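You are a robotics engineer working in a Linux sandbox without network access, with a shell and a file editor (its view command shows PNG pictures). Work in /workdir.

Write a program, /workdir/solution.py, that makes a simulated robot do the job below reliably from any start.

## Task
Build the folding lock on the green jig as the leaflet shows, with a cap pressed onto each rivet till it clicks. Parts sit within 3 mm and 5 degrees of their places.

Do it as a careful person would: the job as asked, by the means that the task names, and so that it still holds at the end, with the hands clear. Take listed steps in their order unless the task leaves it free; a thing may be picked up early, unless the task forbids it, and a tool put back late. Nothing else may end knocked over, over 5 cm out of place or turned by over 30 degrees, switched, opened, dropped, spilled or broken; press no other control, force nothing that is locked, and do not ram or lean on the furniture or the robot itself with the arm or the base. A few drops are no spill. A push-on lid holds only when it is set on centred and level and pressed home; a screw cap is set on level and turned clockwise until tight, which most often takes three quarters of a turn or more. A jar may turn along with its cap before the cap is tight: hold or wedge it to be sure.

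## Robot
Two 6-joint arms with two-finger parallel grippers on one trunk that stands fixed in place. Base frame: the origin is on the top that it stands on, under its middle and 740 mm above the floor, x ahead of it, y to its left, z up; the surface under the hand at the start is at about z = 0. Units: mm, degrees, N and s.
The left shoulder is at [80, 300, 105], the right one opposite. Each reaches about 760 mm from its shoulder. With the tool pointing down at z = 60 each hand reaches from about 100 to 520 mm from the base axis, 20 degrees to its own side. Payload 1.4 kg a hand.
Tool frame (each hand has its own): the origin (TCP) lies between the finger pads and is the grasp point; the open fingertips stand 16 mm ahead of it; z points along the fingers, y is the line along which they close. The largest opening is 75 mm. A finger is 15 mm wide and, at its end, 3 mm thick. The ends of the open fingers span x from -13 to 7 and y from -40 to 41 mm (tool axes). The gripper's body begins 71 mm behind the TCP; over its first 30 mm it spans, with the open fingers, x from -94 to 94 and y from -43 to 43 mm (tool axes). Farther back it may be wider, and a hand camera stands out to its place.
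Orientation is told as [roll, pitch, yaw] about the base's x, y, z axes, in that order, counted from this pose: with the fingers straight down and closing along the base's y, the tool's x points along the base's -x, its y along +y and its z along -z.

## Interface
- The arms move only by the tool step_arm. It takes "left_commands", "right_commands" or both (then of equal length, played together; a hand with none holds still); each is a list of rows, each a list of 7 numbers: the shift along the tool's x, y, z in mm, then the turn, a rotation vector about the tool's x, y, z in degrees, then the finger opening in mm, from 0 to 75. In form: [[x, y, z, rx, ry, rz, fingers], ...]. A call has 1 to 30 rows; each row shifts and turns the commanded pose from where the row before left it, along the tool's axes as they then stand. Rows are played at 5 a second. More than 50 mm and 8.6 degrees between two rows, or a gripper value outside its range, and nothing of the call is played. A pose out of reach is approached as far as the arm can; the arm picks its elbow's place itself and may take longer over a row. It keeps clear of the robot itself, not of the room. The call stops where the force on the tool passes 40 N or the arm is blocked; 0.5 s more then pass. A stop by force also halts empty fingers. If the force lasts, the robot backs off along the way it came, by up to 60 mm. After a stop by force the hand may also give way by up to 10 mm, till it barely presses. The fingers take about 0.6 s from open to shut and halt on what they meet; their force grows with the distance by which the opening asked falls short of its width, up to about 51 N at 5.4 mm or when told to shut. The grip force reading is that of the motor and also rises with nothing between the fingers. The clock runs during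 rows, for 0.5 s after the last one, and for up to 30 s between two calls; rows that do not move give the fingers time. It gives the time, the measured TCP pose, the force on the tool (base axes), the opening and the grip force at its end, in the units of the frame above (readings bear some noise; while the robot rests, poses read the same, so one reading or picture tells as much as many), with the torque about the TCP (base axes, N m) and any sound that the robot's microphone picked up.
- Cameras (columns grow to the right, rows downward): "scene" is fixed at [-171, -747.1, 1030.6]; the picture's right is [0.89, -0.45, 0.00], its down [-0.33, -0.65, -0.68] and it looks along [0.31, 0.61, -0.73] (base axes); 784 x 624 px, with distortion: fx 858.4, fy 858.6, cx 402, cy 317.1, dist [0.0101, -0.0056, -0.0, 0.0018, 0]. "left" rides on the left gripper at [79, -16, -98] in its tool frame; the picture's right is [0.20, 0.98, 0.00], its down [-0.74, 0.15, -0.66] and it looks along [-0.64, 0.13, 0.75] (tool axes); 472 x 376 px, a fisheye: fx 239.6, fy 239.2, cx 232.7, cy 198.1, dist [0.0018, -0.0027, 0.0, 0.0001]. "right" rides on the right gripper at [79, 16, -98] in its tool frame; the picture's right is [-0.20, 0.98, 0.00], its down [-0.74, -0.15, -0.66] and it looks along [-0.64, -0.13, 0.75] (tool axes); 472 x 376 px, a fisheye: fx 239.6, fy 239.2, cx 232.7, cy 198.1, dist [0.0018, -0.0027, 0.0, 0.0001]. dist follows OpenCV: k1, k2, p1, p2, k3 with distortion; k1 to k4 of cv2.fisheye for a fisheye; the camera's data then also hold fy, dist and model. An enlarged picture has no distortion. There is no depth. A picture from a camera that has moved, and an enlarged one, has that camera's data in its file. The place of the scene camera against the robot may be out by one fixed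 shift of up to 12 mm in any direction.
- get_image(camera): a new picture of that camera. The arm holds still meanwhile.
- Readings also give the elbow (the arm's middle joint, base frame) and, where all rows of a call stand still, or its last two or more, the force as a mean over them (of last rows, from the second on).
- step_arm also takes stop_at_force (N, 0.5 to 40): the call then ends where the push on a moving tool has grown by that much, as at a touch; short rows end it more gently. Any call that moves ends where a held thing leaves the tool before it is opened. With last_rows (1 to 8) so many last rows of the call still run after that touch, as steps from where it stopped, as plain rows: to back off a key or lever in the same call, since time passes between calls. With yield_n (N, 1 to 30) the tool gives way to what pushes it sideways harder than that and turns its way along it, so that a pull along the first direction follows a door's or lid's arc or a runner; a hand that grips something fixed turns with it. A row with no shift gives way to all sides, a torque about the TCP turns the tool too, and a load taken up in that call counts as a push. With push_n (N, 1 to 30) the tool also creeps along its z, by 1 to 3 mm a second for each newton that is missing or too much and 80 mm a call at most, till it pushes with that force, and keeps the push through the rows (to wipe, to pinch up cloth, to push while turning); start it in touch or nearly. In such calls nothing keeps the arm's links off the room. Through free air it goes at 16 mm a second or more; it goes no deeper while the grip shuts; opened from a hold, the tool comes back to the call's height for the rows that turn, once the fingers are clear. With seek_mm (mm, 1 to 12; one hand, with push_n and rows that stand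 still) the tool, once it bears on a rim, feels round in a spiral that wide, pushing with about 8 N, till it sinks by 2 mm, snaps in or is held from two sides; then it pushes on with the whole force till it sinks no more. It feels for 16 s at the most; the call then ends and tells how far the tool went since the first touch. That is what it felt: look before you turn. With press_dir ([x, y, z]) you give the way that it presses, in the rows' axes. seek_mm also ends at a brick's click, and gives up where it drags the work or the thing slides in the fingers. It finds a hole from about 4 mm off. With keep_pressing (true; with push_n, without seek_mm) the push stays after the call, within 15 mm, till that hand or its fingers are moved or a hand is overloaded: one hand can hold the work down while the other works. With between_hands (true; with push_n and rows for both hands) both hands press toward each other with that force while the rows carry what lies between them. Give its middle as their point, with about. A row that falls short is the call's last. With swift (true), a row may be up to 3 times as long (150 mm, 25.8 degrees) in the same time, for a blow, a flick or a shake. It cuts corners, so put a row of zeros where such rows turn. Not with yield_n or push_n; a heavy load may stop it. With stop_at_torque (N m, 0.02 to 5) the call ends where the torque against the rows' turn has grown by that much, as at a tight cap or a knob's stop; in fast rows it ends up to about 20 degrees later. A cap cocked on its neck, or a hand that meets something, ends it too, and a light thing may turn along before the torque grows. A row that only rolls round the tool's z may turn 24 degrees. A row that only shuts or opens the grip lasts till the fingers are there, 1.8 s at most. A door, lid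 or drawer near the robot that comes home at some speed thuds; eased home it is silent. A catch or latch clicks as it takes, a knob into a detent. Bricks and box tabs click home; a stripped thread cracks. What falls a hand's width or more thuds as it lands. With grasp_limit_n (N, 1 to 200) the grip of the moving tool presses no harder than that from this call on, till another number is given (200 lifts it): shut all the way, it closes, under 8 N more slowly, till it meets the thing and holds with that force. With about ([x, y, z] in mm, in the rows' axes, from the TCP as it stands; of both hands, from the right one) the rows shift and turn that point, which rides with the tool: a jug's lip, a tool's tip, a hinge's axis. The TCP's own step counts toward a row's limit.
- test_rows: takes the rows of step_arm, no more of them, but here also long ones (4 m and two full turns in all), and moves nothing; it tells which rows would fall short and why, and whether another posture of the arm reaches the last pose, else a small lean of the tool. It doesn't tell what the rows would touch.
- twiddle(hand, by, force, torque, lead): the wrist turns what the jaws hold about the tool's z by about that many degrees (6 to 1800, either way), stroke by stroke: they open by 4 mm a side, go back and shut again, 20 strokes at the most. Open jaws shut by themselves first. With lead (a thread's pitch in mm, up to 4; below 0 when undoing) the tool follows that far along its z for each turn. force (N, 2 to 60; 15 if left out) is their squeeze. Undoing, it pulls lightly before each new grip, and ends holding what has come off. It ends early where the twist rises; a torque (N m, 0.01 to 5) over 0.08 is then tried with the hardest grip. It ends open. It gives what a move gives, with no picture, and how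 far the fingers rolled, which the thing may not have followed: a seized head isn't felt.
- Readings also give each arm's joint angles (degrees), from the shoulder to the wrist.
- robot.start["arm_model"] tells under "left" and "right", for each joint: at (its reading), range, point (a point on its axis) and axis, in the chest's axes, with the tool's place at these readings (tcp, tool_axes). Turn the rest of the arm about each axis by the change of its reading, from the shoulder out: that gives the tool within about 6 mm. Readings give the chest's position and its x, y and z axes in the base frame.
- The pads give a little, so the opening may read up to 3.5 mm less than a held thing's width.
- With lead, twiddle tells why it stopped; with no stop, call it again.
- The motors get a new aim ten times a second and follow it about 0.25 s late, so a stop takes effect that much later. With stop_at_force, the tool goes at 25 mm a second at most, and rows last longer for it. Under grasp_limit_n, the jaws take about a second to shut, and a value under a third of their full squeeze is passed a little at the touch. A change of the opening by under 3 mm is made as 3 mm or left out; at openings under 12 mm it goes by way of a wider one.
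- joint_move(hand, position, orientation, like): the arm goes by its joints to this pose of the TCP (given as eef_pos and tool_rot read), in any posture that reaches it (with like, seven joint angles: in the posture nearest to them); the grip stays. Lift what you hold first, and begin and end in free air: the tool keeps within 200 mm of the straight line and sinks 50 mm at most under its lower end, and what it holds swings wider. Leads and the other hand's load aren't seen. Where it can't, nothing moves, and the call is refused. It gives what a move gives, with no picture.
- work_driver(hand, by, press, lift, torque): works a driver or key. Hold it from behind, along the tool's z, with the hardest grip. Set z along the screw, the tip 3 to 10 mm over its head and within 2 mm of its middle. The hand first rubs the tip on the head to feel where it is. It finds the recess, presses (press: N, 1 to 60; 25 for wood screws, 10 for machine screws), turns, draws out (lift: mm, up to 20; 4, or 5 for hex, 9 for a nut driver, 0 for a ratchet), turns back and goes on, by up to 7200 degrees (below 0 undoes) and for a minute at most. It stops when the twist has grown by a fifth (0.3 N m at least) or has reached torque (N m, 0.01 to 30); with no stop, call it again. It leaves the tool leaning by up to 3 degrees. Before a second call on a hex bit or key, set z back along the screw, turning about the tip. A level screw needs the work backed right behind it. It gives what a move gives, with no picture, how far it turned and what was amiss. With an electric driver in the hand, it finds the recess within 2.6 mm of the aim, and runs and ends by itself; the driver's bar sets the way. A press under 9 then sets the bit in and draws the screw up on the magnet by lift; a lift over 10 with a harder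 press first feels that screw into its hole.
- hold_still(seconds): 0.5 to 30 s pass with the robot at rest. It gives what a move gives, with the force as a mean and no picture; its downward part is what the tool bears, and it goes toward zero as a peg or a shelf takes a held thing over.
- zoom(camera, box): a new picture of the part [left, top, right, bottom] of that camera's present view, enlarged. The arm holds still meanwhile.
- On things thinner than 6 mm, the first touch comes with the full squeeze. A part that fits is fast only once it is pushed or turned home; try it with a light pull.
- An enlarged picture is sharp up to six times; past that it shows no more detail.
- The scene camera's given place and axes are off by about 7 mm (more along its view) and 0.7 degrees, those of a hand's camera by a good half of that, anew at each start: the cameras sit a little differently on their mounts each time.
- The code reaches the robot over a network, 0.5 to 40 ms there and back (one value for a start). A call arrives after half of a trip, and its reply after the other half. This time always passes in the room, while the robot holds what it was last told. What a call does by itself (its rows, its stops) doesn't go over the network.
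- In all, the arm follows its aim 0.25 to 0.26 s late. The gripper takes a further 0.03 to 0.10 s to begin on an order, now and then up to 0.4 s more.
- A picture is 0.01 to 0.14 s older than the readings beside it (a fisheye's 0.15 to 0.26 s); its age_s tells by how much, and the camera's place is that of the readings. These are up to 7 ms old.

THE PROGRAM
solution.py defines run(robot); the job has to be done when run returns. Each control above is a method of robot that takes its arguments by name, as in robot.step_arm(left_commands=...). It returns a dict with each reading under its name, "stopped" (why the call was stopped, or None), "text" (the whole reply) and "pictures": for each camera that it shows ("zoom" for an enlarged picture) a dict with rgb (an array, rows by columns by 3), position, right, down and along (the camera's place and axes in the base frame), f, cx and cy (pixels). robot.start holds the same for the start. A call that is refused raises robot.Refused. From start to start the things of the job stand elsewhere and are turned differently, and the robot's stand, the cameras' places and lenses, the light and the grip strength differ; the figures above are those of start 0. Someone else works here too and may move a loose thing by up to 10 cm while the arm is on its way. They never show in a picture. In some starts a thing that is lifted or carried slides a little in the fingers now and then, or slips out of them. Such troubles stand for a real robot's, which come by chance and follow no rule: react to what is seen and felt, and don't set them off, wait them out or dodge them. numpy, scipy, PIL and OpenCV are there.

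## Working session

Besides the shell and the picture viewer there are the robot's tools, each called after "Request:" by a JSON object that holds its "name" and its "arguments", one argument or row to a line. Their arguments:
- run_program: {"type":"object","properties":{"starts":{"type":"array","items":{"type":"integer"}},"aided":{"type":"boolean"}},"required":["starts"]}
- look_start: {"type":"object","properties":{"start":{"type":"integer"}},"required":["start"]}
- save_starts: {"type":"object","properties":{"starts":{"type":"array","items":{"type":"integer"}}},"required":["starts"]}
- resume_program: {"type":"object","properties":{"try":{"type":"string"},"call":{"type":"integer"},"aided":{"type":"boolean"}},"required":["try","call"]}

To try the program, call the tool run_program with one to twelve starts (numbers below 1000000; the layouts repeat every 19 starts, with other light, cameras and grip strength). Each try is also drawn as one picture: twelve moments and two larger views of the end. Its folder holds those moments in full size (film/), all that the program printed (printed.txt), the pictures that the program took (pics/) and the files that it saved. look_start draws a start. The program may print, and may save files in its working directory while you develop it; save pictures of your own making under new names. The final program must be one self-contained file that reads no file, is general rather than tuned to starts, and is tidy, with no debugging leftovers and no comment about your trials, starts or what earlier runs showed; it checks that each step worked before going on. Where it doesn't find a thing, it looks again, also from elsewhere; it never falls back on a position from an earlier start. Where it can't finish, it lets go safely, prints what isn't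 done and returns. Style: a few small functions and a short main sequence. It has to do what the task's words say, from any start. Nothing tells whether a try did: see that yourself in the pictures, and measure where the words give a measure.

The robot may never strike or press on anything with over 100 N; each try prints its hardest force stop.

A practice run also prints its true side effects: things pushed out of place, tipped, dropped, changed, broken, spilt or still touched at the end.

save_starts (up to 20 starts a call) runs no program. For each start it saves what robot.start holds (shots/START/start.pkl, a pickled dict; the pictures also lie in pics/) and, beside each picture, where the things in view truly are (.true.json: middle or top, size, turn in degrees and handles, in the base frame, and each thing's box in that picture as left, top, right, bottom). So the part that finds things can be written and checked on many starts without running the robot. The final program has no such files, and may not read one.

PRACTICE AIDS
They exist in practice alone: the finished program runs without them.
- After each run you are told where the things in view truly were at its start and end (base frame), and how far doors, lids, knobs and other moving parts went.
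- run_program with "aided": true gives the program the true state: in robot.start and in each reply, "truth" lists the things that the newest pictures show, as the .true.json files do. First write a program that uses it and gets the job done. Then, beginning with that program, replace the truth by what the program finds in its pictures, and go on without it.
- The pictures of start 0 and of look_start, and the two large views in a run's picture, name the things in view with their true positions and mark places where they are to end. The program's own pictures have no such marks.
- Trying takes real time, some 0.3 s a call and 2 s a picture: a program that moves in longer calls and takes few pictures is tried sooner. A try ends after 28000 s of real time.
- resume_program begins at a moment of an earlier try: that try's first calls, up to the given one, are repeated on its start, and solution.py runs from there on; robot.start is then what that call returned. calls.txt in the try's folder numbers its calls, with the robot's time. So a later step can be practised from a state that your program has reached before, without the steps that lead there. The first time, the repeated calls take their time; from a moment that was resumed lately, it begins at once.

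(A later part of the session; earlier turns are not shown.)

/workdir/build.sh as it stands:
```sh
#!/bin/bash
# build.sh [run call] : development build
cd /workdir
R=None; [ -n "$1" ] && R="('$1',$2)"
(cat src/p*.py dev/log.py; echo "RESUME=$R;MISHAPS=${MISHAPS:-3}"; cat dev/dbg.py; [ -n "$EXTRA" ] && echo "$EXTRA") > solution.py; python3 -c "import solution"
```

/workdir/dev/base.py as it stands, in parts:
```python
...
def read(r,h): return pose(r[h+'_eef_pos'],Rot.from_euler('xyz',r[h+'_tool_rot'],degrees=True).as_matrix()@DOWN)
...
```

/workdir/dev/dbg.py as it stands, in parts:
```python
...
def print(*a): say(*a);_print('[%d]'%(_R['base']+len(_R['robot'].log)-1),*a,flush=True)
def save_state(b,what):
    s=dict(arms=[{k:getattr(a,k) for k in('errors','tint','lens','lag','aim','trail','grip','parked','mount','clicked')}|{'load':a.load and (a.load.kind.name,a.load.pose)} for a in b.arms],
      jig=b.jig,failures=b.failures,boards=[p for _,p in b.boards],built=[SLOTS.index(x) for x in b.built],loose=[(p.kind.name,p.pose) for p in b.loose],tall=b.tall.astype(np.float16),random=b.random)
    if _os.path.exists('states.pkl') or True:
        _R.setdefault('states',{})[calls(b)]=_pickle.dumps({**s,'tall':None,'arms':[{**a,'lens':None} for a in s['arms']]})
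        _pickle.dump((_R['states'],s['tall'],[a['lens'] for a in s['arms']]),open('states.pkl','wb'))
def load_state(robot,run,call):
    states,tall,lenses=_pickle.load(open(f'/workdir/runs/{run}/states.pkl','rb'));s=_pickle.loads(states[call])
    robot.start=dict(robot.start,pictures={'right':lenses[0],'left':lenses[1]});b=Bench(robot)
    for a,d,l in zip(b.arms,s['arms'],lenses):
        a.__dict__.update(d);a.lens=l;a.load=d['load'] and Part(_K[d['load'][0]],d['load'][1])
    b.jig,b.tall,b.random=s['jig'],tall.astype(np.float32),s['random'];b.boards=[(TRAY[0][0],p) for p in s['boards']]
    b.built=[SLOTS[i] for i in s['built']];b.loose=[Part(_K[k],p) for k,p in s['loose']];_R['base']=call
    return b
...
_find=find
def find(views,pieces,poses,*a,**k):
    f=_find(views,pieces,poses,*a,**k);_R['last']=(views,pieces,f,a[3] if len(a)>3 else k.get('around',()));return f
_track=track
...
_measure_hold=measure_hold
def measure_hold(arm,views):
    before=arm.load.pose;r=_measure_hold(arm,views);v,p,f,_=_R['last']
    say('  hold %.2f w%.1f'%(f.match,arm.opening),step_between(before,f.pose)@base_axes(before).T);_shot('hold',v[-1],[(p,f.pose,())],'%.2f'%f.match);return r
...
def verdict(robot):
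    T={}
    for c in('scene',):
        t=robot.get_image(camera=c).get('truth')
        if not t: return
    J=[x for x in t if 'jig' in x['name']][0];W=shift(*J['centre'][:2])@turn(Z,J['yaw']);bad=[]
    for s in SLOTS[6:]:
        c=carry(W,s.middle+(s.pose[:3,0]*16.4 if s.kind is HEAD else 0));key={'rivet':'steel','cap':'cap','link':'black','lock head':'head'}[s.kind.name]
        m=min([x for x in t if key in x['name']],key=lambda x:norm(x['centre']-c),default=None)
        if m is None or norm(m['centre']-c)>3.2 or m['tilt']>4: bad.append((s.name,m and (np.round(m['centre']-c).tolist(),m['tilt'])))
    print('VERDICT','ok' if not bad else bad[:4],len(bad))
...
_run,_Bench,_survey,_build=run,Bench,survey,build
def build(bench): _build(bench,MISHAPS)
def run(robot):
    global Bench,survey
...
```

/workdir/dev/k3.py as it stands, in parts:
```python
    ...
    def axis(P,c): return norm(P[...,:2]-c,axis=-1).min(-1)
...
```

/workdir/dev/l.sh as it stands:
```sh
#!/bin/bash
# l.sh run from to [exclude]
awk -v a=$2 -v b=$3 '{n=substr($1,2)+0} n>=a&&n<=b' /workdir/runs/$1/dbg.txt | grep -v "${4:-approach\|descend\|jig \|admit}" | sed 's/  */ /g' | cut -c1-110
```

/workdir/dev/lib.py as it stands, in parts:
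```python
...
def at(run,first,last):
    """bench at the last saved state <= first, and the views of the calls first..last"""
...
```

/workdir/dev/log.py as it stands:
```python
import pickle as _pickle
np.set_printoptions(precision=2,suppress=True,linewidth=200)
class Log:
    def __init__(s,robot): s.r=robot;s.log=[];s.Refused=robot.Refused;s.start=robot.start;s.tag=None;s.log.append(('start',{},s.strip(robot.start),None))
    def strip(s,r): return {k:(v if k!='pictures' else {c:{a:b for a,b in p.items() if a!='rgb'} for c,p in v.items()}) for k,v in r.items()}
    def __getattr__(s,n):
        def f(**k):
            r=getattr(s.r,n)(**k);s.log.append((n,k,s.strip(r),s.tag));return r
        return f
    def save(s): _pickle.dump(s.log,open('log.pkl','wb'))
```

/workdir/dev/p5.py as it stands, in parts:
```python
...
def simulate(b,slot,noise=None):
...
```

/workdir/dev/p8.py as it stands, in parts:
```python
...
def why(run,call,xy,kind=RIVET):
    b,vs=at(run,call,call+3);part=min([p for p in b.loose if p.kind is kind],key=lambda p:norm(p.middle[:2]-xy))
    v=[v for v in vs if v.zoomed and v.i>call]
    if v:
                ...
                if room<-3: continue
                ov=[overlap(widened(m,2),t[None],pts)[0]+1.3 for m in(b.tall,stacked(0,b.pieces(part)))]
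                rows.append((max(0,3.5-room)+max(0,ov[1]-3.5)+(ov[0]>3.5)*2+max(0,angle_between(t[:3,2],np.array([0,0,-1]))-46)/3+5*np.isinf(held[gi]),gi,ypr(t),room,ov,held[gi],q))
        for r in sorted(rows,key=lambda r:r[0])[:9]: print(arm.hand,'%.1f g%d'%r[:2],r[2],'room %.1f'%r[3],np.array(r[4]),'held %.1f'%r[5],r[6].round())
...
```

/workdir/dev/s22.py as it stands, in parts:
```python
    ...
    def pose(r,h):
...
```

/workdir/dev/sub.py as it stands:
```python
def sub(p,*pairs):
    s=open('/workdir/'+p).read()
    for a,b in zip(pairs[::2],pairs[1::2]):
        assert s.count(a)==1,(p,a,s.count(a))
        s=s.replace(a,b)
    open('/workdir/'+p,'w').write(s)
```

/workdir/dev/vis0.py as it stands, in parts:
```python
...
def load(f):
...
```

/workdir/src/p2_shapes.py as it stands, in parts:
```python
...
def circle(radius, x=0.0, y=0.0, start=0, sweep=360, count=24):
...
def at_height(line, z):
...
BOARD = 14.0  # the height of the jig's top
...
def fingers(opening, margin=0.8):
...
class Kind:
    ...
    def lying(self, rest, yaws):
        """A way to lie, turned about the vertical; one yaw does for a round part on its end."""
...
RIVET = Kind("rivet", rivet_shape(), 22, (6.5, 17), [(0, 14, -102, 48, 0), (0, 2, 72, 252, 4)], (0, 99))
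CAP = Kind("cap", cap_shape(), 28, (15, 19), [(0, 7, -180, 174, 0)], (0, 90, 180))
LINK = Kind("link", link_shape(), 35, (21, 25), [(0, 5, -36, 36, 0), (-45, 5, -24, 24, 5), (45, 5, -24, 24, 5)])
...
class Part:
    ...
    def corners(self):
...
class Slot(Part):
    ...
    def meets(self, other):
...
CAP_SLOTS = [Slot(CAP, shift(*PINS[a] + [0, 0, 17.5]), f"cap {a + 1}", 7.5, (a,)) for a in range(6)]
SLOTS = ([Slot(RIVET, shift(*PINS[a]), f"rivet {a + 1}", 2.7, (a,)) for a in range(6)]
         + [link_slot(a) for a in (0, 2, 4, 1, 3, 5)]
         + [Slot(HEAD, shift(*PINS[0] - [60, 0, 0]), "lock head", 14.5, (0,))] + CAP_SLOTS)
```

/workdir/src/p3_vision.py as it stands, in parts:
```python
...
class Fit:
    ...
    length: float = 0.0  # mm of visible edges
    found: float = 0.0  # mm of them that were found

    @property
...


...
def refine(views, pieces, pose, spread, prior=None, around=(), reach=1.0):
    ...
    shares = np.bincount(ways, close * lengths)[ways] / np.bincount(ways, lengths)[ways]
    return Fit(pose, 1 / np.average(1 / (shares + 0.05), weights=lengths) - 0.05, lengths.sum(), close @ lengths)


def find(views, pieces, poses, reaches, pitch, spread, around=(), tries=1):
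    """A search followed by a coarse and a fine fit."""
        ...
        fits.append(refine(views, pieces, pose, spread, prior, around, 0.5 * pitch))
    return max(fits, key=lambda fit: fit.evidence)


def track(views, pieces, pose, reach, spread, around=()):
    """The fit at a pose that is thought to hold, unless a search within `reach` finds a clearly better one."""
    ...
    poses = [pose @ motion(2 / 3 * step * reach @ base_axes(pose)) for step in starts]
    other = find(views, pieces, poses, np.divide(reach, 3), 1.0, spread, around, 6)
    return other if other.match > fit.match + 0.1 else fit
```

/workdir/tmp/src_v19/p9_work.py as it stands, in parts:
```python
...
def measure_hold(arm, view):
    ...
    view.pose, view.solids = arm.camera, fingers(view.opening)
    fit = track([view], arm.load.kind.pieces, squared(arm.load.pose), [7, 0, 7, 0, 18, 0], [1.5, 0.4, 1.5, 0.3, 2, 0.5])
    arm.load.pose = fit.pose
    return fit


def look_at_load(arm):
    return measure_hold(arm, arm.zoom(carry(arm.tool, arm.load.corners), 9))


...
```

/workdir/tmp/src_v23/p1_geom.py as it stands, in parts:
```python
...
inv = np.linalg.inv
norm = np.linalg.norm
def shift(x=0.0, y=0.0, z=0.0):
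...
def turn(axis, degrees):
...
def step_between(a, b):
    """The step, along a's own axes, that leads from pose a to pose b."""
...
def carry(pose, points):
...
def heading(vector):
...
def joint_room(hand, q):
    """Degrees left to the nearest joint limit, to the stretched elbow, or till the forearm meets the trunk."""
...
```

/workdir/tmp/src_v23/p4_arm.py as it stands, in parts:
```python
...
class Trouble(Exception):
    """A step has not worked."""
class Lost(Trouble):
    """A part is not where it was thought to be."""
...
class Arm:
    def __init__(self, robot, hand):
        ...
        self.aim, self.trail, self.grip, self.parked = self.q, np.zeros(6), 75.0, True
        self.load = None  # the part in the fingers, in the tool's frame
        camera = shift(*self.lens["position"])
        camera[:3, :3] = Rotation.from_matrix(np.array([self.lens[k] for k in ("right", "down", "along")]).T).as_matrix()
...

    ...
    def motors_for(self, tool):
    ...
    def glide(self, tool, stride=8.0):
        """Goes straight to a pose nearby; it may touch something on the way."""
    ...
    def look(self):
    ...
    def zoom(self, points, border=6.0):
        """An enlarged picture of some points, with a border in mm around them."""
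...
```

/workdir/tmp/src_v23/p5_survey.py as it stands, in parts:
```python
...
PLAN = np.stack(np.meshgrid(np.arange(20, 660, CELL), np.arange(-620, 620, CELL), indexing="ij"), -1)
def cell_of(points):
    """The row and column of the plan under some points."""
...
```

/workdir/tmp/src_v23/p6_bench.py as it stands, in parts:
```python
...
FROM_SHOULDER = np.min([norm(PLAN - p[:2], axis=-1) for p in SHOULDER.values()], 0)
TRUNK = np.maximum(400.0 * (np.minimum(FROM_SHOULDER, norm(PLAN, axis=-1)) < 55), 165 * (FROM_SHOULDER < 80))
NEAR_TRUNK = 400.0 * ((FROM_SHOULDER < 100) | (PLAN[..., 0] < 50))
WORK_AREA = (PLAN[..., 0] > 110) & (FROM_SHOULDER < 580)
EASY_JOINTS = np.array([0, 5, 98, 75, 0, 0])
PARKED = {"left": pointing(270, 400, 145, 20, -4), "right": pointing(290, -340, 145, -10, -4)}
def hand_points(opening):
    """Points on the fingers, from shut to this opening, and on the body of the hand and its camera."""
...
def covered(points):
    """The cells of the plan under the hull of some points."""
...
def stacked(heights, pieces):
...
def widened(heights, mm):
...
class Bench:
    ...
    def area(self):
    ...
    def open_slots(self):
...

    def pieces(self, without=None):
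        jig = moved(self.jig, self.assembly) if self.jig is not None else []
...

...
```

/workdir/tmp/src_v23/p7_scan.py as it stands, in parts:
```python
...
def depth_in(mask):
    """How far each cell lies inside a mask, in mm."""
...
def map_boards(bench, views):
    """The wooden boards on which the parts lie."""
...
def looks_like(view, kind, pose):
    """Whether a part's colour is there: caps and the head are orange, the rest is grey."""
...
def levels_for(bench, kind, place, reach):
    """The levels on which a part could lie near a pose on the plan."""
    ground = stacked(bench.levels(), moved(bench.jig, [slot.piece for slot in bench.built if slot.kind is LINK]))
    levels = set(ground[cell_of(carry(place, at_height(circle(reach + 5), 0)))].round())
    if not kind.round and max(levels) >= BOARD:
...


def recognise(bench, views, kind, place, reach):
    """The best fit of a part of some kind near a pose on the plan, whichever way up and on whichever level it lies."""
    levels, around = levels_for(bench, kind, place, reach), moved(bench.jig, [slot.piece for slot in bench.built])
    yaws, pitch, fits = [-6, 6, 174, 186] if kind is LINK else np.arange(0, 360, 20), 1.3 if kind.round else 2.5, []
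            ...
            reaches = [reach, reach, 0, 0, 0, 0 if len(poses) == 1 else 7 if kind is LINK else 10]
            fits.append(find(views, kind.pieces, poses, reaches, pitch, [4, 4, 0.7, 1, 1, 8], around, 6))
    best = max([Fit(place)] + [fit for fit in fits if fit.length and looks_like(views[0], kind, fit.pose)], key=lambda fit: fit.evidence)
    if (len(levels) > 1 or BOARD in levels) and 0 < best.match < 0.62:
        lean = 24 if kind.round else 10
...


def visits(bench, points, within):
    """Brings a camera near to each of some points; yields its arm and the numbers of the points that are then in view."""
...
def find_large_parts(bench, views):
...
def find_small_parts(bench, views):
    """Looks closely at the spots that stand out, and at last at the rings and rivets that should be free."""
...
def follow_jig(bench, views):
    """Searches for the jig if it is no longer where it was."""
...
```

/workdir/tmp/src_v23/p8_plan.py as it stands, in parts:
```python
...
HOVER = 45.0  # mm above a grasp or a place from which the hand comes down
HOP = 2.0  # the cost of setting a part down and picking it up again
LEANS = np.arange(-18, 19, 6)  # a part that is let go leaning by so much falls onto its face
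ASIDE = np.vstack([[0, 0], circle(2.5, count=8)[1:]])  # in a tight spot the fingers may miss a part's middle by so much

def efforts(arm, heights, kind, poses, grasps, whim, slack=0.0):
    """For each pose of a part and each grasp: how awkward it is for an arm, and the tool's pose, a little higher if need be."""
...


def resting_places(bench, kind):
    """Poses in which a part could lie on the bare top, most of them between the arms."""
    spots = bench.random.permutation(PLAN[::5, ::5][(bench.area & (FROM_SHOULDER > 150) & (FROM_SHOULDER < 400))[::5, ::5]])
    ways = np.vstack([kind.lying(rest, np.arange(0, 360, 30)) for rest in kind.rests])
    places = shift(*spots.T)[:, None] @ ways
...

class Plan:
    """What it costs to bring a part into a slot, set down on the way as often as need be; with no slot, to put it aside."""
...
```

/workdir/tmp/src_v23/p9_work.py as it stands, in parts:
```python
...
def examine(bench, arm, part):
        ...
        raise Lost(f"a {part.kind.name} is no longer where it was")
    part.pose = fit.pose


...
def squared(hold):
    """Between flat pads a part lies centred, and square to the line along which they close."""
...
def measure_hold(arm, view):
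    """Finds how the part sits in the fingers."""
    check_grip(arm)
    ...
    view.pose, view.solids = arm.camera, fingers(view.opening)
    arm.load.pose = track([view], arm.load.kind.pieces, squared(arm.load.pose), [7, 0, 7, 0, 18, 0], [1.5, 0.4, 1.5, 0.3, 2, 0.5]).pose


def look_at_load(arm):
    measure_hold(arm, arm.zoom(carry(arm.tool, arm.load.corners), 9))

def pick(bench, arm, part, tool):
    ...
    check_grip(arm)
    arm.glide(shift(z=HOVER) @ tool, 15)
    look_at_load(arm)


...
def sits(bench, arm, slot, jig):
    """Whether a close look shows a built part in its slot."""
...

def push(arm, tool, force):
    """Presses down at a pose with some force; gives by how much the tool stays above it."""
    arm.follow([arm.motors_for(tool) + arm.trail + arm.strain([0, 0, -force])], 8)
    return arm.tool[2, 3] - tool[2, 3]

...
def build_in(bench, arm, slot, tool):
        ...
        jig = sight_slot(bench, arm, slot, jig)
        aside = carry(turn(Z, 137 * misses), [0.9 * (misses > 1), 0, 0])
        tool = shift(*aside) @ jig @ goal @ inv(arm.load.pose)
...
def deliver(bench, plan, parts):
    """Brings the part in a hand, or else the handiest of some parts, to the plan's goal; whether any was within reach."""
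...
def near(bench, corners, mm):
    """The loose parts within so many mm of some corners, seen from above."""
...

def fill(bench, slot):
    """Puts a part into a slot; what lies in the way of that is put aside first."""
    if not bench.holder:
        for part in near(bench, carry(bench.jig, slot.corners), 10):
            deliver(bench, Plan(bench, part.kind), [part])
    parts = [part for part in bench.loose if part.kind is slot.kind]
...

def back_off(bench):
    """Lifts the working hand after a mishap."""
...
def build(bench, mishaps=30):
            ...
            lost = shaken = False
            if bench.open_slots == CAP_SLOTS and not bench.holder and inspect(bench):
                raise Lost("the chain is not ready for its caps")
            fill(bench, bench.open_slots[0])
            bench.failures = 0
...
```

View /workdir/tmp/o.png

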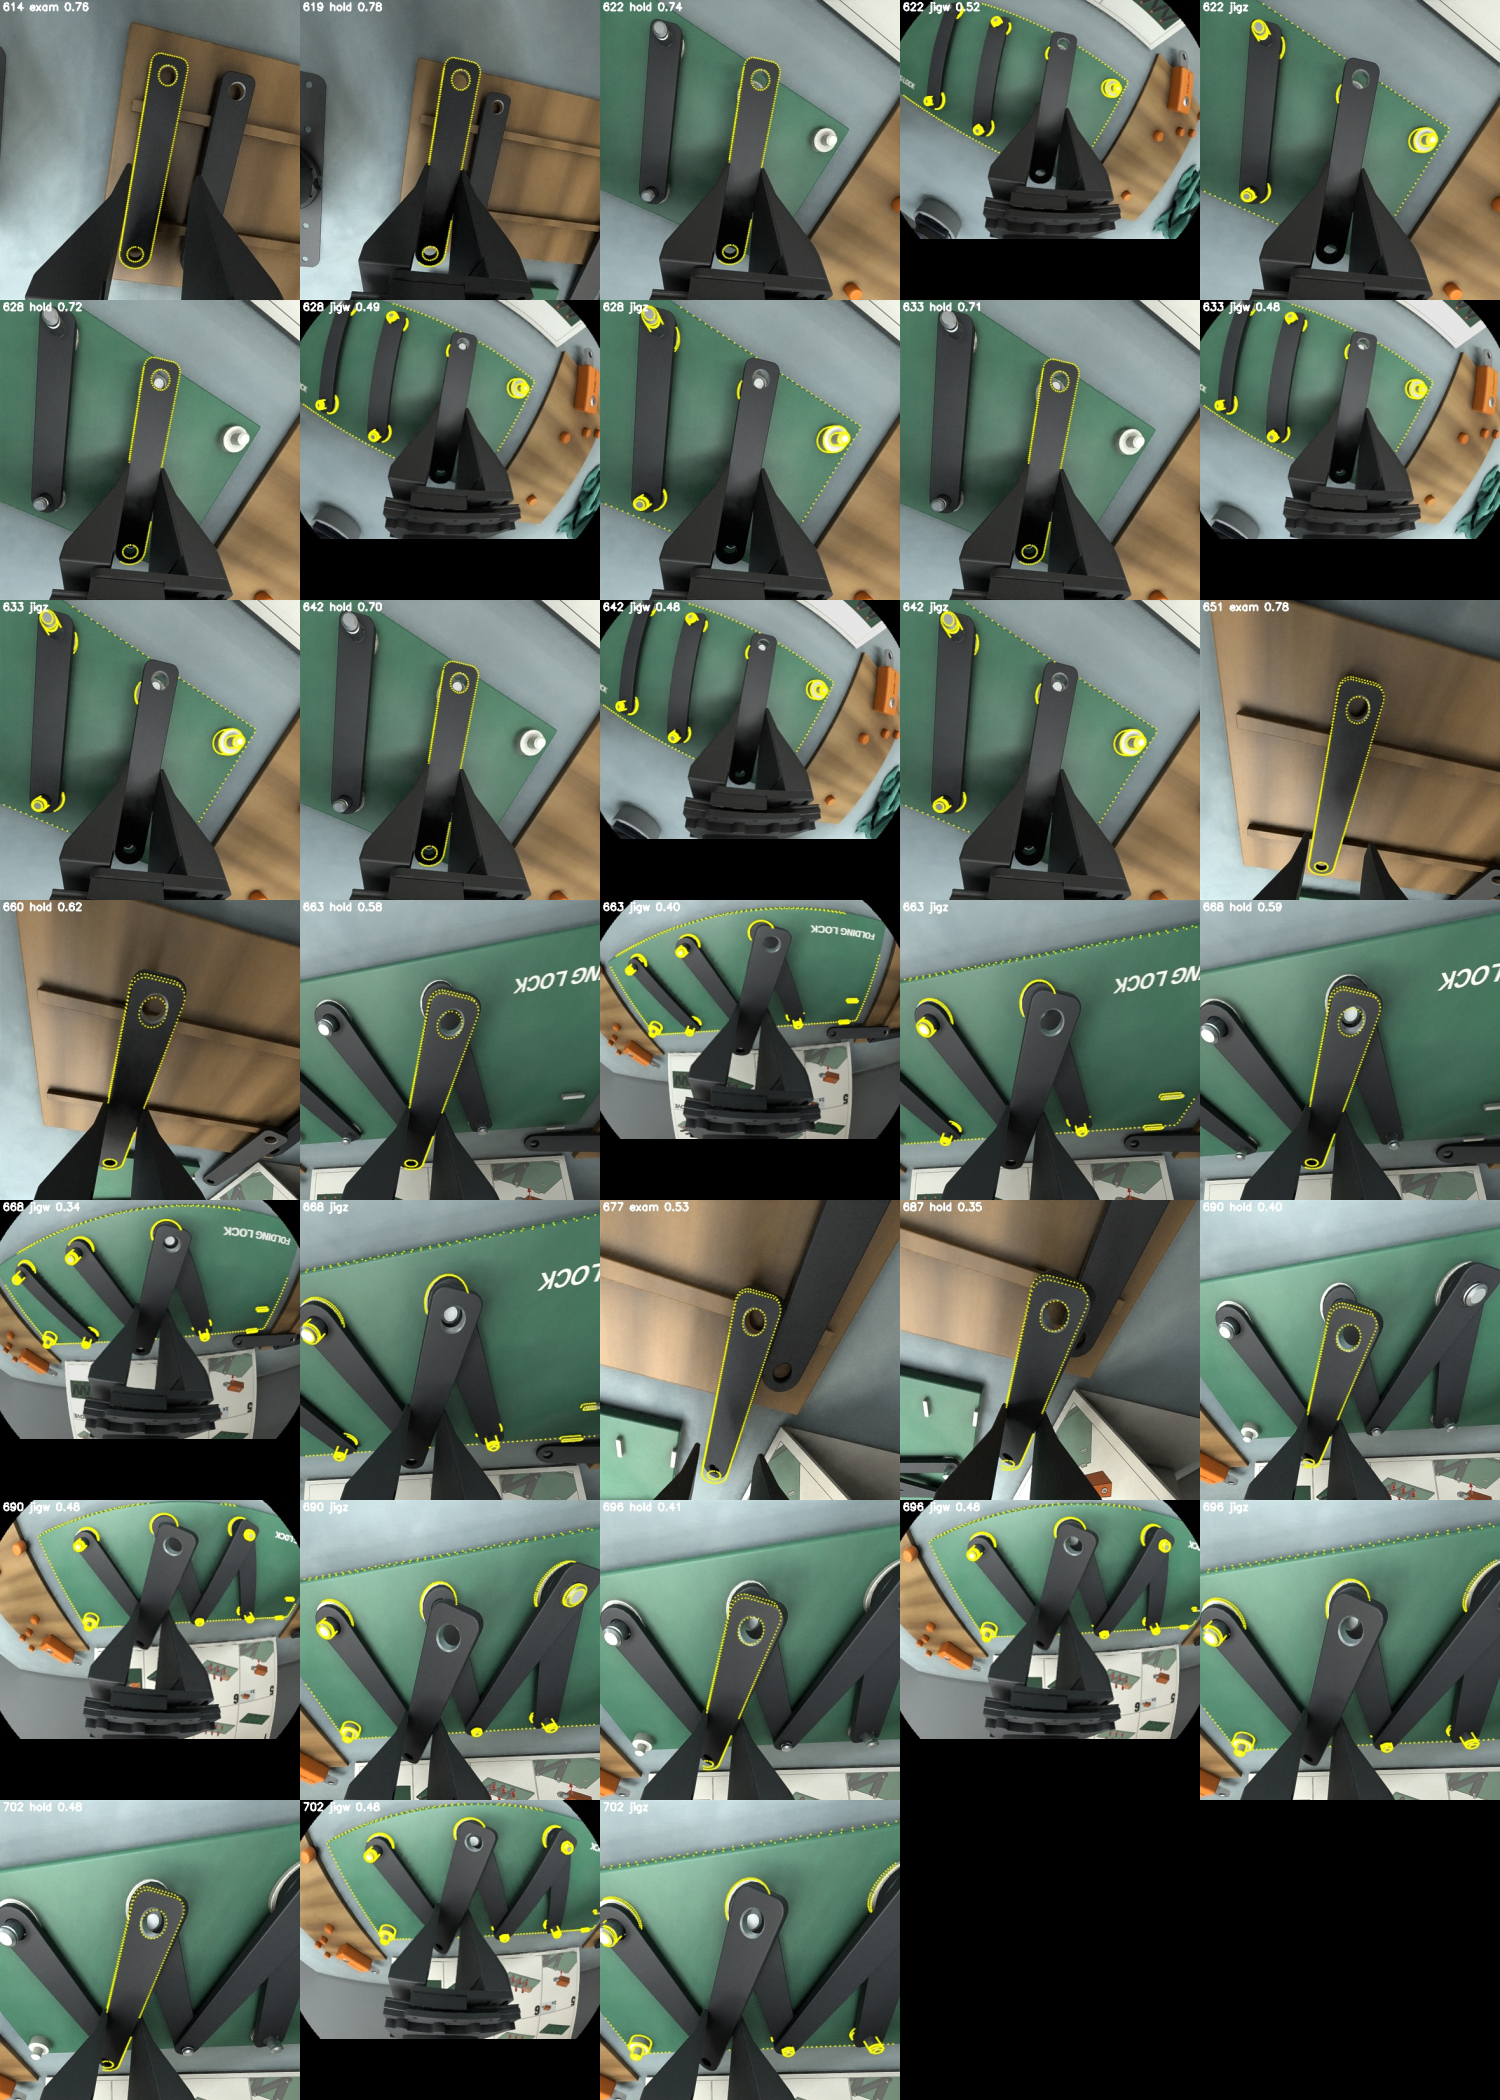

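```bash
cd /workdir && python3 - <<'E'
exec(open('dev/sub.py').read())
sub('src/p3_vision.py',
'''    found: float = 0.0  # mm of them that were found
''','''    surplus: float = 0.0  # mm of them that were found, beyond what chance would give
''',
'lengths.sum(), close @ lengths)','lengths.sum(), (close - 0.15) @ lengths)',
'spread, around=(), tries=1):','spread, around=(), tries=1, merit=lambda fit: fit.evidence):',
'    return max(fits, key=lambda fit: fit.evidence)\n\n\ndef track','    return max(fits, key=merit)\n\n\ndef track',
'''1.0, spread, around, 6)
    return other if other.match > fit.match + 0.1 else fit''','''1.0, spread, around, 6, lambda fit: fit.surplus)
    return other if other.surplus > 1.2 * fit.surplus else fit''')
sub('src/p4_arm.py',
'''        self.load = None  # the part in the fingers, in the tool's frame
''','''        self.load, self.askew = None, False  # the part in the fingers, in the tool's frame, and whether it may sit crooked
''')
sub('src/p6_bench.py',
'''TRUNK = np.maximum(400.0 * (np.minimum(FROM_SHOULDER, norm(PLAN, axis=-1)) < 55), 165 * (FROM_SHOULDER < 80))
NEAR_TRUNK = 400.0 * ((FROM_SHOULDER < 100) | (PLAN[..., 0] < 50))
WORK_AREA = (PLAN[..., 0] > 110) & (FROM_SHOULDER < 580)
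''','''TRUNK = 400.0 * (np.minimum(FROM_SHOULDER, norm(PLAN, axis=-1)) < 55)
CRAMPED = (np.maximum(0, 105 - FROM_SHOULDER) / 8) ** 2 + 2 * (PLAN[..., 0] < 50)  # the cost of coming near the robot itself
WORK_AREA = (PLAN[..., 0] > 110) & (FROM_SHOULDER > 80) & (FROM_SHOULDER < 580)
''')
sub('src/p7_scan.py',
'''            fits.append(find(views, kind.pieces, poses, reaches, pitch, [4, 4, 0.7, 1, 1, 8], around, 6))
    best = max([Fit(place)] + [fit for fit in fits if fit.length and looks_like(views[0], kind, fit.pose)], key=lambda fit: fit.evidence)
''','''            fit = find(views, kind.pieces, poses, reaches, pitch, [4, 4, 0.7, 1, 1, 8], around, 6)
            supported = level in levels_for(bench, kind, shift(*carry(fit.pose, kind.middle)), 4 if kind.round else 20)
            if fit.length and supported and looks_like(views[0], kind, fit.pose):
                fits.append(fit)
    best = max([Fit(place), *fits], key=lambda fit: fit.evidence)
''',
'at_height(circle(reach + 5), 0)','at_height(circle(reach), 0)',
'levels, around = levels_for(bench, kind, place, reach),','levels, around = levels_for(bench, kind, place, reach + 5),')
s=open('src/p8_plan.py').read()
a=s.index('def efforts');b=s.index('def resting_places');c=s.index('class Plan')
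s=s[:a]+'''def efforts(bench, arm, heights, kind, poses, grasps, slack=0.0):
    """For each pose of a part and each grasp: how awkward it is for an arm, and the tool's pose, a little higher if need be."""
    tools = poses.astype(np.float32)[:, None, None] @ (kind.spins @ grasps[:, None]).astype(np.float32)
    costs = np.full(tools.shape[:3], np.inf)
    points, maps = hand_points(kind.opening), [widened(heights, 2), widened(heights, 7)]
    upright = np.argwhere((tools[..., 2, 2] < -np.cos(np.radians(46 + 2.5 * slack))) & (abs(tools[..., 2, 1]) < 0.55))
    for some in np.array_split(upright, 1 + len(upright) // 1500):
        some = tuple(some.T)
        room = np.minimum(*(joint_room(arm.hand, arm.motors_for(shift(z=z) @ tools[some])) for z in (0, HOVER)))
        some, room = tuple(index[room > 3.5 - slack] for index in some), room[room > 3.5 - slack]
        placed = carry(tools[some], points)
        cells = cell_of(placed)
        rise, squeeze = (np.maximum(0, (m[cells] - placed[..., 2]).max(-1) + 1.3) for m in maps)
        pitch, roll = np.degrees(np.arcsin(tools[some][:, 2, :2].T))
        costs[some] = (((pitch - 5) / 28) ** 2 + (roll / 15) ** 2 + 3 * np.exp((4 - room) / 4) + CRAMPED[cells].max(-1)
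                       + np.where(rise > 3.5 + slack, np.inf, (rise / 3) ** 2) + np.minimum(squeeze - rise, 5) / 2.5)
        tools[(*some, 2, 3)] += rise
    best = (costs + bench.whim(*costs.shape)).argmin(2)[..., None]
    return np.take_along_axis(costs, best, 2)[..., 0], np.take_along_axis(tools, best[..., None, None], 2)[:, :, 0]


'''+s[b:c]+'''def buried(bench, part):
    """Whether another loose part lies on top of a part."""
    inside, z = depth_in(covered(part.corners)) > 4, part.corners[:, 2]
    others = [other.piece for other in bench.loose if other is not part and not other.kind.round]
    return (stacked(0, others)[inside] > (z.min() + 4 if part.kind.round else z.max())).any()


class Plan:
    """What it costs to bring a part into a slot, set down on the way as often as need be; with no slot, to put it aside."""

    def __init__(self, bench, kind, slot=None):
        self.bench, self.kind, self.slot = bench, kind, slot
        self.places, grasps = resting_places(bench, kind), kind.grasps
        self.risks = kind.risks + bench.whim(2, len(grasps)) + bench.whim(2, 1)
        apart = step_between(*(np.stack(np.broadcast_arrays(grasps[:, None], grasps)).reshape(2, -1, 4, 4)))
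        lean = norm(apart[:, 3:], axis=1).reshape(len(grasps), -1)
        leaning = np.where((lean < 1 + kind.round * LEANS.max()) & (norm(apart[:, :3], axis=1) < 5).reshape(lean.shape), (lean / 18) ** 2, np.inf)
        there = np.array([efforts(bench, arm, bench.heights(), kind, self.places, grasps)[0] for arm in bench.arms])
        direct = np.array([self.fitting(arm, grasps, 0)[0] for arm in bench.arms])
        self.held = direct
        for _ in range(4):
            self.lying = HOP + (there + (self.held + self.risks)[:, None]).min((0, 2)) if slot else np.zeros(len(self.places))
            via = (there + self.lying[:, None]).min(1, initial=np.inf)
            self.held = np.minimum(direct, (via[:, None] + leaning).min(2))

    def fitting(self, arm, grasps, slack):
        """For each grasp: the cost of putting the part straight into the slot, and the tool's pose."""
        if not self.slot:
            return np.full(len(grasps), np.inf), grasps
        goal = Part(self.kind, self.bench.jig @ self.slot.pose)
        heights = np.where(covered(goal.corners), BOARD, self.bench.heights())
        costs, tools = efforts(self.bench, arm, heights, self.kind, goal.pose[None], grasps, slack)
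        return 2 * costs[0], tools[0]

    def picking(self, part):
        """The least cost for a loose part, with the arm and the pose of its tool; at worst the fingers may graze an edge."""
        options = [(np.inf, None, None)]
        for graze in (0, 2, 4):
            if np.isinf([option[0] for option in options]).all() and not buried(self.bench, part):
                heights = -widened(-self.bench.heights(part), graze)
                for arm, onward in zip(self.bench.arms, self.held + self.risks):
                    costs, tools = efforts(self.bench, arm, heights, self.kind, shift(*ASIDE.T) @ part.pose, self.kind.grasps)
                    costs += onward + norm(ASIDE, axis=1, keepdims=True) + 5 * graze + self.bench.whim()
                    options.append((costs.min(), arm, tools[np.unravel_index(costs.argmin(), costs.shape)]))
        return min(options, key=lambda option: option[0])

    def releasing(self, arm):
        """For the part in a hand: the tool's pose at which to let go, and how the part then lies, or None in its slot."""
        grasp, middle = inv(arm.load.pose), shift(*self.kind.middle)
        leans = LEANS if self.kind.round else np.zeros(1)
        grasps = middle @ turn(Y, leans) @ inv(middle) @ grasp
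        costs, tools = efforts(self.bench, arm, self.bench.heights(), self.kind, self.places, grasps, 2.5)
        costs += (leans / 18) ** 2 + self.lying[:, None]
        direct, tool = self.fitting(arm, grasp[None], 2.5)
        if direct[0] < costs.min(initial=np.inf) and not arm.askew:
            return tool[0], None
        if np.isinf(costs).all():
            raise Trouble(f"there is no place for the {self.kind.name}")
        place, lean = np.unravel_index(costs.argmin(), costs.shape)
        return tools[place, lean], self.places[place]


'''
open('src/p8_plan.py','w').write(s)
sub('src/p8_plan.py','''    spots = bench.random.permutation(PLAN[::5, ::5][(bench.area & (FROM_SHOULDER > 150) & (FROM_SHOULDER < 400))[::5, ::5]])
''','''    handy = bench.area & (FROM_SHOULDER > 150) & (FROM_SHOULDER < 400) & (abs(PLAN[..., 1]) < 480)
    spots = bench.random.permutation(PLAN[::5, ::5][handy[::5, ::5]])
''')
sub('src/p6_bench.py','''    def pieces(self, without=None):''','''    def whim(self, *size):
        """Random costs that grow with each failure, so that other ways get tried."""
        return self.failures * self.random.exponential(3, size)

    def pieces(self, without=None):''')
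sub('src/p9_work.py',
'''    part.pose = fit.pose
''','''    axis, middle = part.pose[:3, 2], shift(*part.kind.middle)
    mistaken = part.kind is CAP and abs(axis[2]) < 0.5 and axis @ fit.pose[:3, 2] < -0.9  # from the side its ends look alike
    part.pose = fit.pose @ middle @ turn(X, 180 * mistaken) @ inv(middle)
''',
'''    """Finds how the part sits in the fingers."""''','''    """Finds how the part sits in the fingers; gives how well that fits the picture."""''',
'''    arm.load.pose = track([view], arm.load.kind.pieces, squared(arm.load.pose), [7, 0, 7, 0, 18, 0], [1.5, 0.4, 1.5, 0.3, 2, 0.5]).pose
''','''    fit = track([view], arm.load.kind.pieces, squared(arm.load.pose), [7, 0, 7, 0, 18, 0], [1.5, 0.4, 1.5, 0.3, 2, 0.5])
    arm.load.pose = fit.pose
    return fit.match
''',
'    measure_hold(arm, arm.zoom(carry(arm.tool','    return measure_hold(arm, arm.zoom(carry(arm.tool',
'''    arm.glide(shift(z=HOVER) @ tool, 15)
    look_at_load(arm)
''','''    arm.glide(shift(z=HOVER) @ tool, 15)
    arm.askew = look_at_load(arm) < 0.54 and part.kind is LINK and part.middle[2] > 6
''',
'''                push(arm, tool, force)
    arm.glide(tool)
''','''                push(arm, tool, force)
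    with suppress(Trouble):
        arm.glide(tool)
''',
'[0.9 * (misses > 1), 0, 0]','[0.7 * np.sqrt(misses) * (misses > 1), 0, 0]')
s=open('src/p9_work.py').read()
a=s.index('def fill(');b=s.index('def back_off')
s=s[:a]+'''def put_aside(bench, parts):
    """Takes the first of some parts that is within reach to a free place; whether there was one."""
    return any(deliver(bench, Plan(bench, part.kind), [part]) for part in parts)


def fill(bench, slot):
    """Puts a part into a slot, or else moves something that is in the way of such a part."""
    parts = [part for part in bench.loose if part.kind is slot.kind]
    if not deliver(bench, Plan(bench, slot.kind, slot), parts):
        parts = [part for part in bench.loose if part.kind is slot.kind]
        if not put_aside(bench, [other for part in parts for other in near(bench, part.corners, 25) if other is not part]):
            raise Lost(f"there is no {slot.kind.name} within reach")


def inspect(bench):
    """Gives the built parts that are out of place, seen from two sides. Unless a cap holds them, they are loose again."""
    fast = [slot for slot in bench.built if any(slot.meets(cap) for cap in bench.built if cap.kind is CAP)]
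    faulty = [slot for slot in bench.built if not (slot.kind is RIVET and slot in fast)
              and all(part.kind.round for part in near(bench, carry(bench.jig, slot.corners), 6))]
    for _ in range(2):
        places = visits(bench, carry(bench.jig, [slot.middle for slot in faulty]), 110) if faulty else []
        faulty = [faulty[n] for arm, numbers in places for n in numbers if not sits(bench, arm, faulty[n], bench.jig)]
    for n, slot in enumerate(SLOTS):
        bared = any(slot.meets(lower) and lower not in bench.built for lower in SLOTS[:n])
        if slot in bench.built and slot not in fast and (slot in faulty or bared):
            bench.built.remove(slot)
    return faulty


def tidy_jig(bench):
    """Takes off what lies loose on the lock. After that, and before the first cap, all that is built is inspected."""
    lock, doubt = carry(bench.jig, np.vstack([slot.corners for slot in SLOTS])), bench.open_slots == CAP_SLOTS
    while put_aside(bench, near(bench, lock, 4)):
        doubt = True
    if doubt and inspect(bench):
        raise Lost("a built part is out of its place")


def scan(bench):
    """Looks the top over, from new places each time, for the jig, what is built on it and all other parts."""
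    views = [arm.look() for arm, _ in visits(bench, at_height(PLAN[::20, ::20][bench.area[::20, ::20]], 10), 170)]
    follow_jig(bench, views)
    bench.loose = []
    map_boards(bench, views)
    find_large_parts(bench, views)
    if inspect(bench):
        find_large_parts(bench, views)
    find_small_parts(bench, views)


'''+s[b:]
open('src/p9_work.py','w').write(s)
sub('src/p9_work.py','''            if bench.open_slots == CAP_SLOTS and not bench.holder and inspect(bench):
                raise Lost("the chain is not ready for its caps")
''','''            if not bench.holder:
                tidy_jig(bench)
''')
E
tail -c 200 src/p7_scan.py | od -c | tail -3; export OMP_NUM_THREADS=1 OPENBLAS_NUM_THREADS=1; cat > dev/p9.py <<'E'
__name__='x';exec(open('dev/p5.py').read())
np.set_printoptions(formatter={'float':lambda v:'%d'%v})
for run,call,xy in(('023_start74',285,(147,-353)),('023_start66',433,(438,-136)),('023_start71',397,(161,-221))):
    b,vs=at(run,call,call+3);part=min([p for p in b.loose if p.kind is RIVET],key=lambda p:norm(p.middle[:2]-xy))
    part.pose=recognise(b,[v for v in vs if v.zoomed][-1:],RIVET,shift(*part.middle[:2]),12).pose
    b.loose=[p for p in b.loose if p.kind is not RIVET or p is part]
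    c,arm,t=Plan(b,RIVET,b.open_slots[0]).picking(part);print(run,part.middle,c,arm.motors_for(t),FROM_SHOULDER[cell_of(carry(t,hand_points(22)))].min())
    print(simulate(b,b.open_slots[0]))
E
python3 dev/p9.py
```

```text
0000260   h       >       0   .   3   3       e   l   s   e       b   e
0000300   n   c   h   .   j   i   g  \n
0000310Traceback (most recent call last):
  File "/workdir/dev/p9.py", line 7, in <module>
    c,arm,t=Plan(b,RIVET,b.open_slots[0]).picking(part);print(run,part.middle,c,arm.motors_for(t),FROM_SHOULDER[cell_of(carry(t,hand_points(22)))].min())
                                                                                ^^^^^^^^^^^^^^
AttributeError: 'NoneType' object has no attribute 'motors_for'
```

```bash
cd /workdir && printf '\n\n' >> src/p7_scan.py; export OMP_NUM_THREADS=1 OPENBLAS_NUM_THREADS=1; sed -i 's/ov=\[overlap(widened(m,2),t\[None\],pts)\[0\]+1.3 for m in(b.tall,stacked(0,b.pieces(part)))\]/ov=[FROM_SHOULDER[cell_of(carry(t,pts))].min(),overlap(widened(stacked(0,b.pieces(part)),2),t[None],pts)[0]+1.3]/; s/(ov\[0\]>3.5)\*2/max(0,80-ov[0])\/8/' dev/p8.py; python3 dev/p8.py 023_start74 285 147 -353 | head -10; python3 - <<'E'
exec(open('dev/lib.py').read())
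b,_=at('023_start74',285,285);print((b.tall[cell_of(np.array([[125,-310],[135,-300],[150,-353]]))]))
E
```

```text
023_start74 [ 149.91 -353.58    6.52] axis -178.00896924795924 boards [(array([319.91, 385.32]), np.float64(-179.32271344739883)), (array([ 322.96, -263.59]), np.float64(-178.02698728000996))]
right 2.0 g31 [ 8.  2. 30.] room 8.1 [68.73  4.14] held 13.7 [-40.   2. 134.  68.  18.  46.]
right 2.3 g30 [ 5. -3. 30.] room 9.1 [64.03  3.83] held 13.4 [-44.  -1. 137.  67.  21.  49.]
right 3.3 g29 [ 2. -8. 30.] room 9.8 [60.3   4.37] held 13.3 [-49.  -5. 139.  66.  24.  52.]
right 3.8 g29 [ 2. -8. 44.] room 2.7 [83.95  6.53] held 13.3 [-54.  12. 132.  74.  28.  64.]
right 4.5 g32 [ 7.  9. 15.] room 12.3 [44.72  3.58] held 14.3 [-28.  -4. 137.  64.   7.  29.]
right 4.5 g28 [ -1. -13.  30.] room 10.2 [54.92  4.87] held 13.4 [-54.  -7. 141.  66.  28.  56.]
right 4.6 g28 [ -2. -12.  44.] room 3.1 [76.94  6.93] held 13.4 [-59.  10. 134.  73.  31.  67.]
right 4.8 g37 [ 2. 40. -0.] room 4.6 [80.4   8.29] held 17.0 [-12.  22. 126.  73.  -8.   6.]
right 4.9 g56 [-169.   -7.  -30.] room 0.2 [73.38  4.29] held 15.8 [ -58.   -5.  141.   76.    4. -118.]
[165. 165.   0.]
```

```bash
cd /workdir && python3 - <<'E'
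exec(open('dev/sub.py').read())
sub('src/p8_plan.py','''self.kind, shift(*ASIDE.T) @ part.pose, self.kind.grasps)
                    costs += onward + norm(ASIDE, axis=1, keepdims=True) + 5 * graze + self.bench.whim()
''','''self.kind, shift(*ASIDE.T) @ part.pose, self.kind.grasps, graze / 2)
                    shallower = np.maximum(0, -(tools[..., :2, 2] * ASIDE[:, None]).sum(-1))
                    costs += onward + norm(ASIDE, axis=1, keepdims=True) + 5 * shallower + 5 * graze + self.bench.whim()
''')
sub('dev/lib.py',"b.jig,b.tall,b.random=s['jig'],tall.astype(np.float32),s['random']","b.jig,b.tall,b.random=s['jig'],np.where(tall==165,0,tall).astype(np.float32),s['random']")
sub('dev/dbg.py',"b.jig,b.tall,b.random=s['jig'],tall.astype(np.float32),s['random']","b.jig,b.tall,b.random=s['jig'],np.where(tall==165,0,tall).astype(np.float32),s['random']",
"'mount','clicked')","'mount','clicked','askew')")
E
export OMP_NUM_THREADS=1 OPENBLAS_NUM_THREADS=1; python3 dev/p9.py
```

```text
023_start74 [149 -353 6] 53.001007882294324 [-36 5 131 70 15 43] 73.37574531137656
rivet 6 [287 1.6s] | r 54.2 [150 -354][11 7] down[206 -151][-54 -1] | r 11.3 [200 -140][120 39] down[180 -70][105 -42] | r 0.1 [180 -70][-30 6] B[151 6]
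023_start66 [441 -133 6] 17.512192302992716 [15 31 86 65 -1 -104] 345.9710970586994
rivet 5 [299 1.8s] | r 17.9 [441 -134][-87 -3] down[124 -109][120 -15] | r 8.5 [130 -120][-60 39] down[220 -30][105 -42] | r 1.0 [220 -30][-45 12] B[151 12]
023_start71 [162 -221 6] 30.63234183195147 [-72 53 49 72 -26 -109] 85.60373823613078
rivet 6 [294 1.7s] | l 35.2 [162 -221][172 -21] down[146 449][119 -15] | l 12.5 [140 460][120 39] down[190 10][-75 -42] | r 0.1 [190 10][-30 6] B[149 6]
```

```bash
cd /workdir && python3 - <<'E'
exec(open('dev/sub.py').read())
sub('dev/dbg.py','''def build(bench): _build(bench,MISHAPS)
''','''class Enough(Exception): pass
_fill=fill
def fill(bench,slot):
    if len(bench.built)>=UNTIL: raise Enough
    _fill(bench,slot)
def build(bench):
    with suppress(Enough): _build(bench,MISHAPS)
''',"r=_measure_hold(arm,views);v,p,f,_=_R['last']","r=_measure_hold(arm,views);v,p,f,_=_R['last']",
"def find(views,pieces,poses,*a,**k):\n    f=_find(views,pieces,poses,*a,**k);_R['last']=(views,pieces,f,a[3] if len(a)>3 else k.get('around',()))","def find(views,pieces,poses,*a,**k):\n    f=_find(views,pieces,poses,*a,**k);_R['last']=(views,pieces,f,a[3] if len(a)>3 else k.get('around',()))",
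"or m['tilt']>4: bad","or m['tilt']>4 or (s.kind is LINK and abs((m['yaw']-heading((W@s.pose)[:3,0])+45)%90-45)>4): bad")
sub('build.sh','MISHAPS=${MISHAPS:-3}','MISHAPS=${MISHAPS:-3};UNTIL=${UNTIL:-99}')
E
MISHAPS=5 UNTIL=6 ./build.sh 023_start74 285
```

```text
(no output)
```

Request:
{"name": "resume_program", "arguments": {
  "try": "023_start74",
  "call": 285,
  "aided": true
}}

```text
start 74: the program ran to its end; ended at 581 s after 79 calls; force stops 0; side effects: none; picture: runs/024_start74/film.png
truly, at the start (base frame, mm): green link jig middle [305.0, 65.0, 19.0], turned -90.0 degrees; steel rivet middle [265.0, -215.0, 22.0], turned -136.0 degrees; steel rivet middle [221.0, -293.0, 22.0], turned 44.0 degrees; steel rivet middle [147.0, -353.0, 7.0], turned 97.0 degrees; steel rivet middle [424.0, -173.0, 22.0], turned -116.0 degrees; steel rivet middle [219.0, -218.0, 22.0], turned -4.0 degrees; steel rivet middle [271.0, -300.0, 22.0], turned 93.0 degrees; black link middle [205.0, 385.0, 21.0], turned -90.0 degrees; black link middle [253.0, 385.0, 21.0], turned -90.0 degrees; black link middle [301.0, 385.0, 21.0], turned -90.0 degrees; black link middle [349.0, 385.0, 21.0], turned -90.0 degrees; black link middle [397.0, 385.0, 21.0], turned -90.0 degrees; black link middle [445.0, 385.0, 21.0], turned -90.0 degrees; orange lock head middle [433.0, -261.0, 24.0], turned -89.0 degrees; orange rivet cap middle [330.0, -151.0, 6.0], turned 172.0 degrees; orange rivet cap middle [234.0, -172.0, 15.0], turned 160.0 degrees
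truly, at the end (base frame, mm): green link jig middle [305.0, 65.0, 19.0], turned -90.0 degrees; steel rivet middle [365.0, 137.0, 27.0], turned 104.0 degrees; steel rivet middle [365.0, -23.0, 27.0], turned -87.0 degrees; steel rivet middle [245.0, -63.0, 27.0], turned 131.0 degrees; steel rivet middle [245.0, 17.0, 27.0], turned 81.0 degrees; steel rivet middle [365.0, 57.0, 27.0], turned -107.0 degrees; steel rivet middle [245.0, 97.0, 27.0], turned 155.0 degrees; black link middle [205.0, 385.0, 21.0], turned -90.0 degrees; black link middle [253.0, 385.0, 21.0], turned -90.0 degrees; black link middle [301.0, 385.0, 21.0], turned -90.0 degrees; black link middle [349.0, 385.0, 21.0], turned -90.0 degrees; black link middle [397.0, 385.0, 21.0], turned -90.0 degrees; black link middle [445.0, 385.0, 21.0], turned -90.0 degrees; orange lock head middle [433.0, -261.0, 24.0], turned -89.0 degrees; orange rivet cap middle [330.0, -151.0, 6.0], turned 172.0 degrees; orange rivet cap middle [234.0, -172.0, 15.0], turned 160.0 degrees
[363] Not done: link 1, link 3, link 5, link 2, link 4, link 6, lock head, cap 1, cap 2, cap 3, cap 4, cap 5, cap 6
[363] t 581 real 479
[364] VERDICT [('link 1', ([-4.0, 268.0, 0.0], 0)), ('link 3', ([-4.0, 348.0, 0.0], 0)), ('link 5', ([-4.0, 428.0, 0.0], 0)), ('link 2', ([-4.0, 308.0, -7.0], 0))] 13
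```

```bash
cd /workdir && dev/l.sh 024_start74 285 310 "jig " | head -14; MISHAPS=5 UNTIL=12 ./build.sh 023_start71 675
```

```text
[285] pick right rivet [ 154.15 -353.5 15.42] tilt 99 ypr [13. 12. 30.]
[287] examine 0.54 [ 8.43 -0.26 5.74 -1.28 -1.27 -0.15]
[287] pick right rivet [ 149.81 -353.56 6.45] tilt 98 ypr [11. 8. 30.]
[289] examine 0.56 [ 0.4 0.26 -0.12 0.22 0.94 -0.02]
[291] approach x2 [-0.4 -0.12 -0.99 0.03 -0.22 -0.01]
[293] descend x2 [ 0.33 -0.34 -0.2 ]
[296] hold 0.46 w14.4 [ 0.23 -0.18 0.2 0.03 0.55 -0.23]
[296] down right [ 202.27 -130. 8.56] tilt 99 ypr [-0. 3. 0.]
[298] hold 0.45 w14.4 [-0.16 -0.24 0.31 0. 0.18 -0.02]
[300] approach x2 [-0.88 -0.16 -0. -0.01 -0.03 0.16]
[301] descend x1 [-1.05 0.26 0.32]
[303] pick right rivet [ 190. -130. 6.62] tilt 99 ypr [180. 39. 0.]
[306] examine 0.54 [-0.33 4.59 2.97 1.37 0.14 0.18]
[307] approach x1 [ 0.28 -0.22 -0.42 0.16 -0.11 -0.11]
```

Request:
{"name": "resume_program", "arguments": {
  "try": "023_start71",
  "call": 675,
  "aided": true
}}

```text
start 71: the program ran to its end; ended at 1229 s after 124 calls; force stops 0; side effects: none; picture: runs/025_start71/film.png
truly, at the start (base frame, mm): green link jig middle [305.0, 15.0, 19.0], turned -90.0 degrees; steel rivet middle [194.0, -422.0, 7.0], turned 0.0 degrees; steel rivet middle [332.0, -399.0, 22.0], turned 91.0 degrees; steel rivet middle [275.0, -267.0, 22.0], turned -20.0 degrees; steel rivet middle [306.0, -221.0, 22.0], turned -169.0 degrees; steel rivet middle [327.0, -349.0, 22.0], turned 179.0 degrees; black link middle [205.0, 335.0, 21.0], turned -90.0 degrees; black link middle [253.0, 335.0, 21.0], turned -90.0 degrees; black link middle [301.0, 335.0, 21.0], turned -90.0 degrees; black link middle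 [349.0, 335.0, 21.0], turned -90.0 degrees; black link middle [397.0, 335.0, 21.0], turned -90.0 degrees; black link middle [445.0, 335.0, 21.0], turned -90.0 degrees; orange lock head middle [461.0, -270.0, 24.0], turned 21.0 degrees; orange rivet cap middle [222.0, -212.0, 15.0], turned -80.0 degrees; orange rivet cap middle [234.0, -296.0, 15.0], turned 123.0 degrees; orange rivet cap middle [354.0, -279.0, 15.0], turned -110.0 degrees
truly, at the end (base frame, mm): green link jig middle [305.0, 15.0, 19.0], turned -90.0 degrees; steel rivet middle [365.0, -73.0, 27.0], turned -56.0 degrees; steel rivet middle [245.0, -33.0, 27.0], turned -31.0 degrees; steel rivet middle [365.0, 7.0, 27.0], turned 11.0 degrees; steel rivet middle [245.0, -113.0, 27.0], turned 81.0 degrees; steel rivet middle [365.0, 87.0, 27.0], turned -124.0 degrees; steel rivet middle [245.0, 47.0, 27.0], turned -106.0 degrees; black link middle [306.0, -93.0, 22.0], turned -162.0 degrees; black link middle [304.0, 27.0, 29.0], turned -19.0 degrees; black link middle [304.0, 67.0, 22.0], turned -162.0 degrees; black link middle [305.0, -13.0, 22.0], turned -162.0 degrees; black link middle [305.0, -53.0, 29.0], turned -18.0 degrees; black link middle [305.0, -133.0, 29.0], turned -19.0 degrees; orange lock head middle [461.0, -270.0, 24.0], turned 21.0 degrees; orange rivet cap middle [222.0, -212.0, 15.0], turned -80.0 degrees; orange rivet cap middle [234.0, -296.0, 15.0], turned 123.0 degrees
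[798] Not done: lock head, cap 1, cap 2, cap 3, cap 4, cap 5, cap 6
[798] t 1229 real 1055
[799] VERDICT [('lock head', ([96.0, -401.0, -5.0], 0)), ('cap 1', ([-143.0, -299.0, -23.0], 0)), ('cap 2', ([-23.0, -259.0, -23.0], 0)), ('cap 3', ([-143.0, -219.0, -23.0], 0))] 7
```

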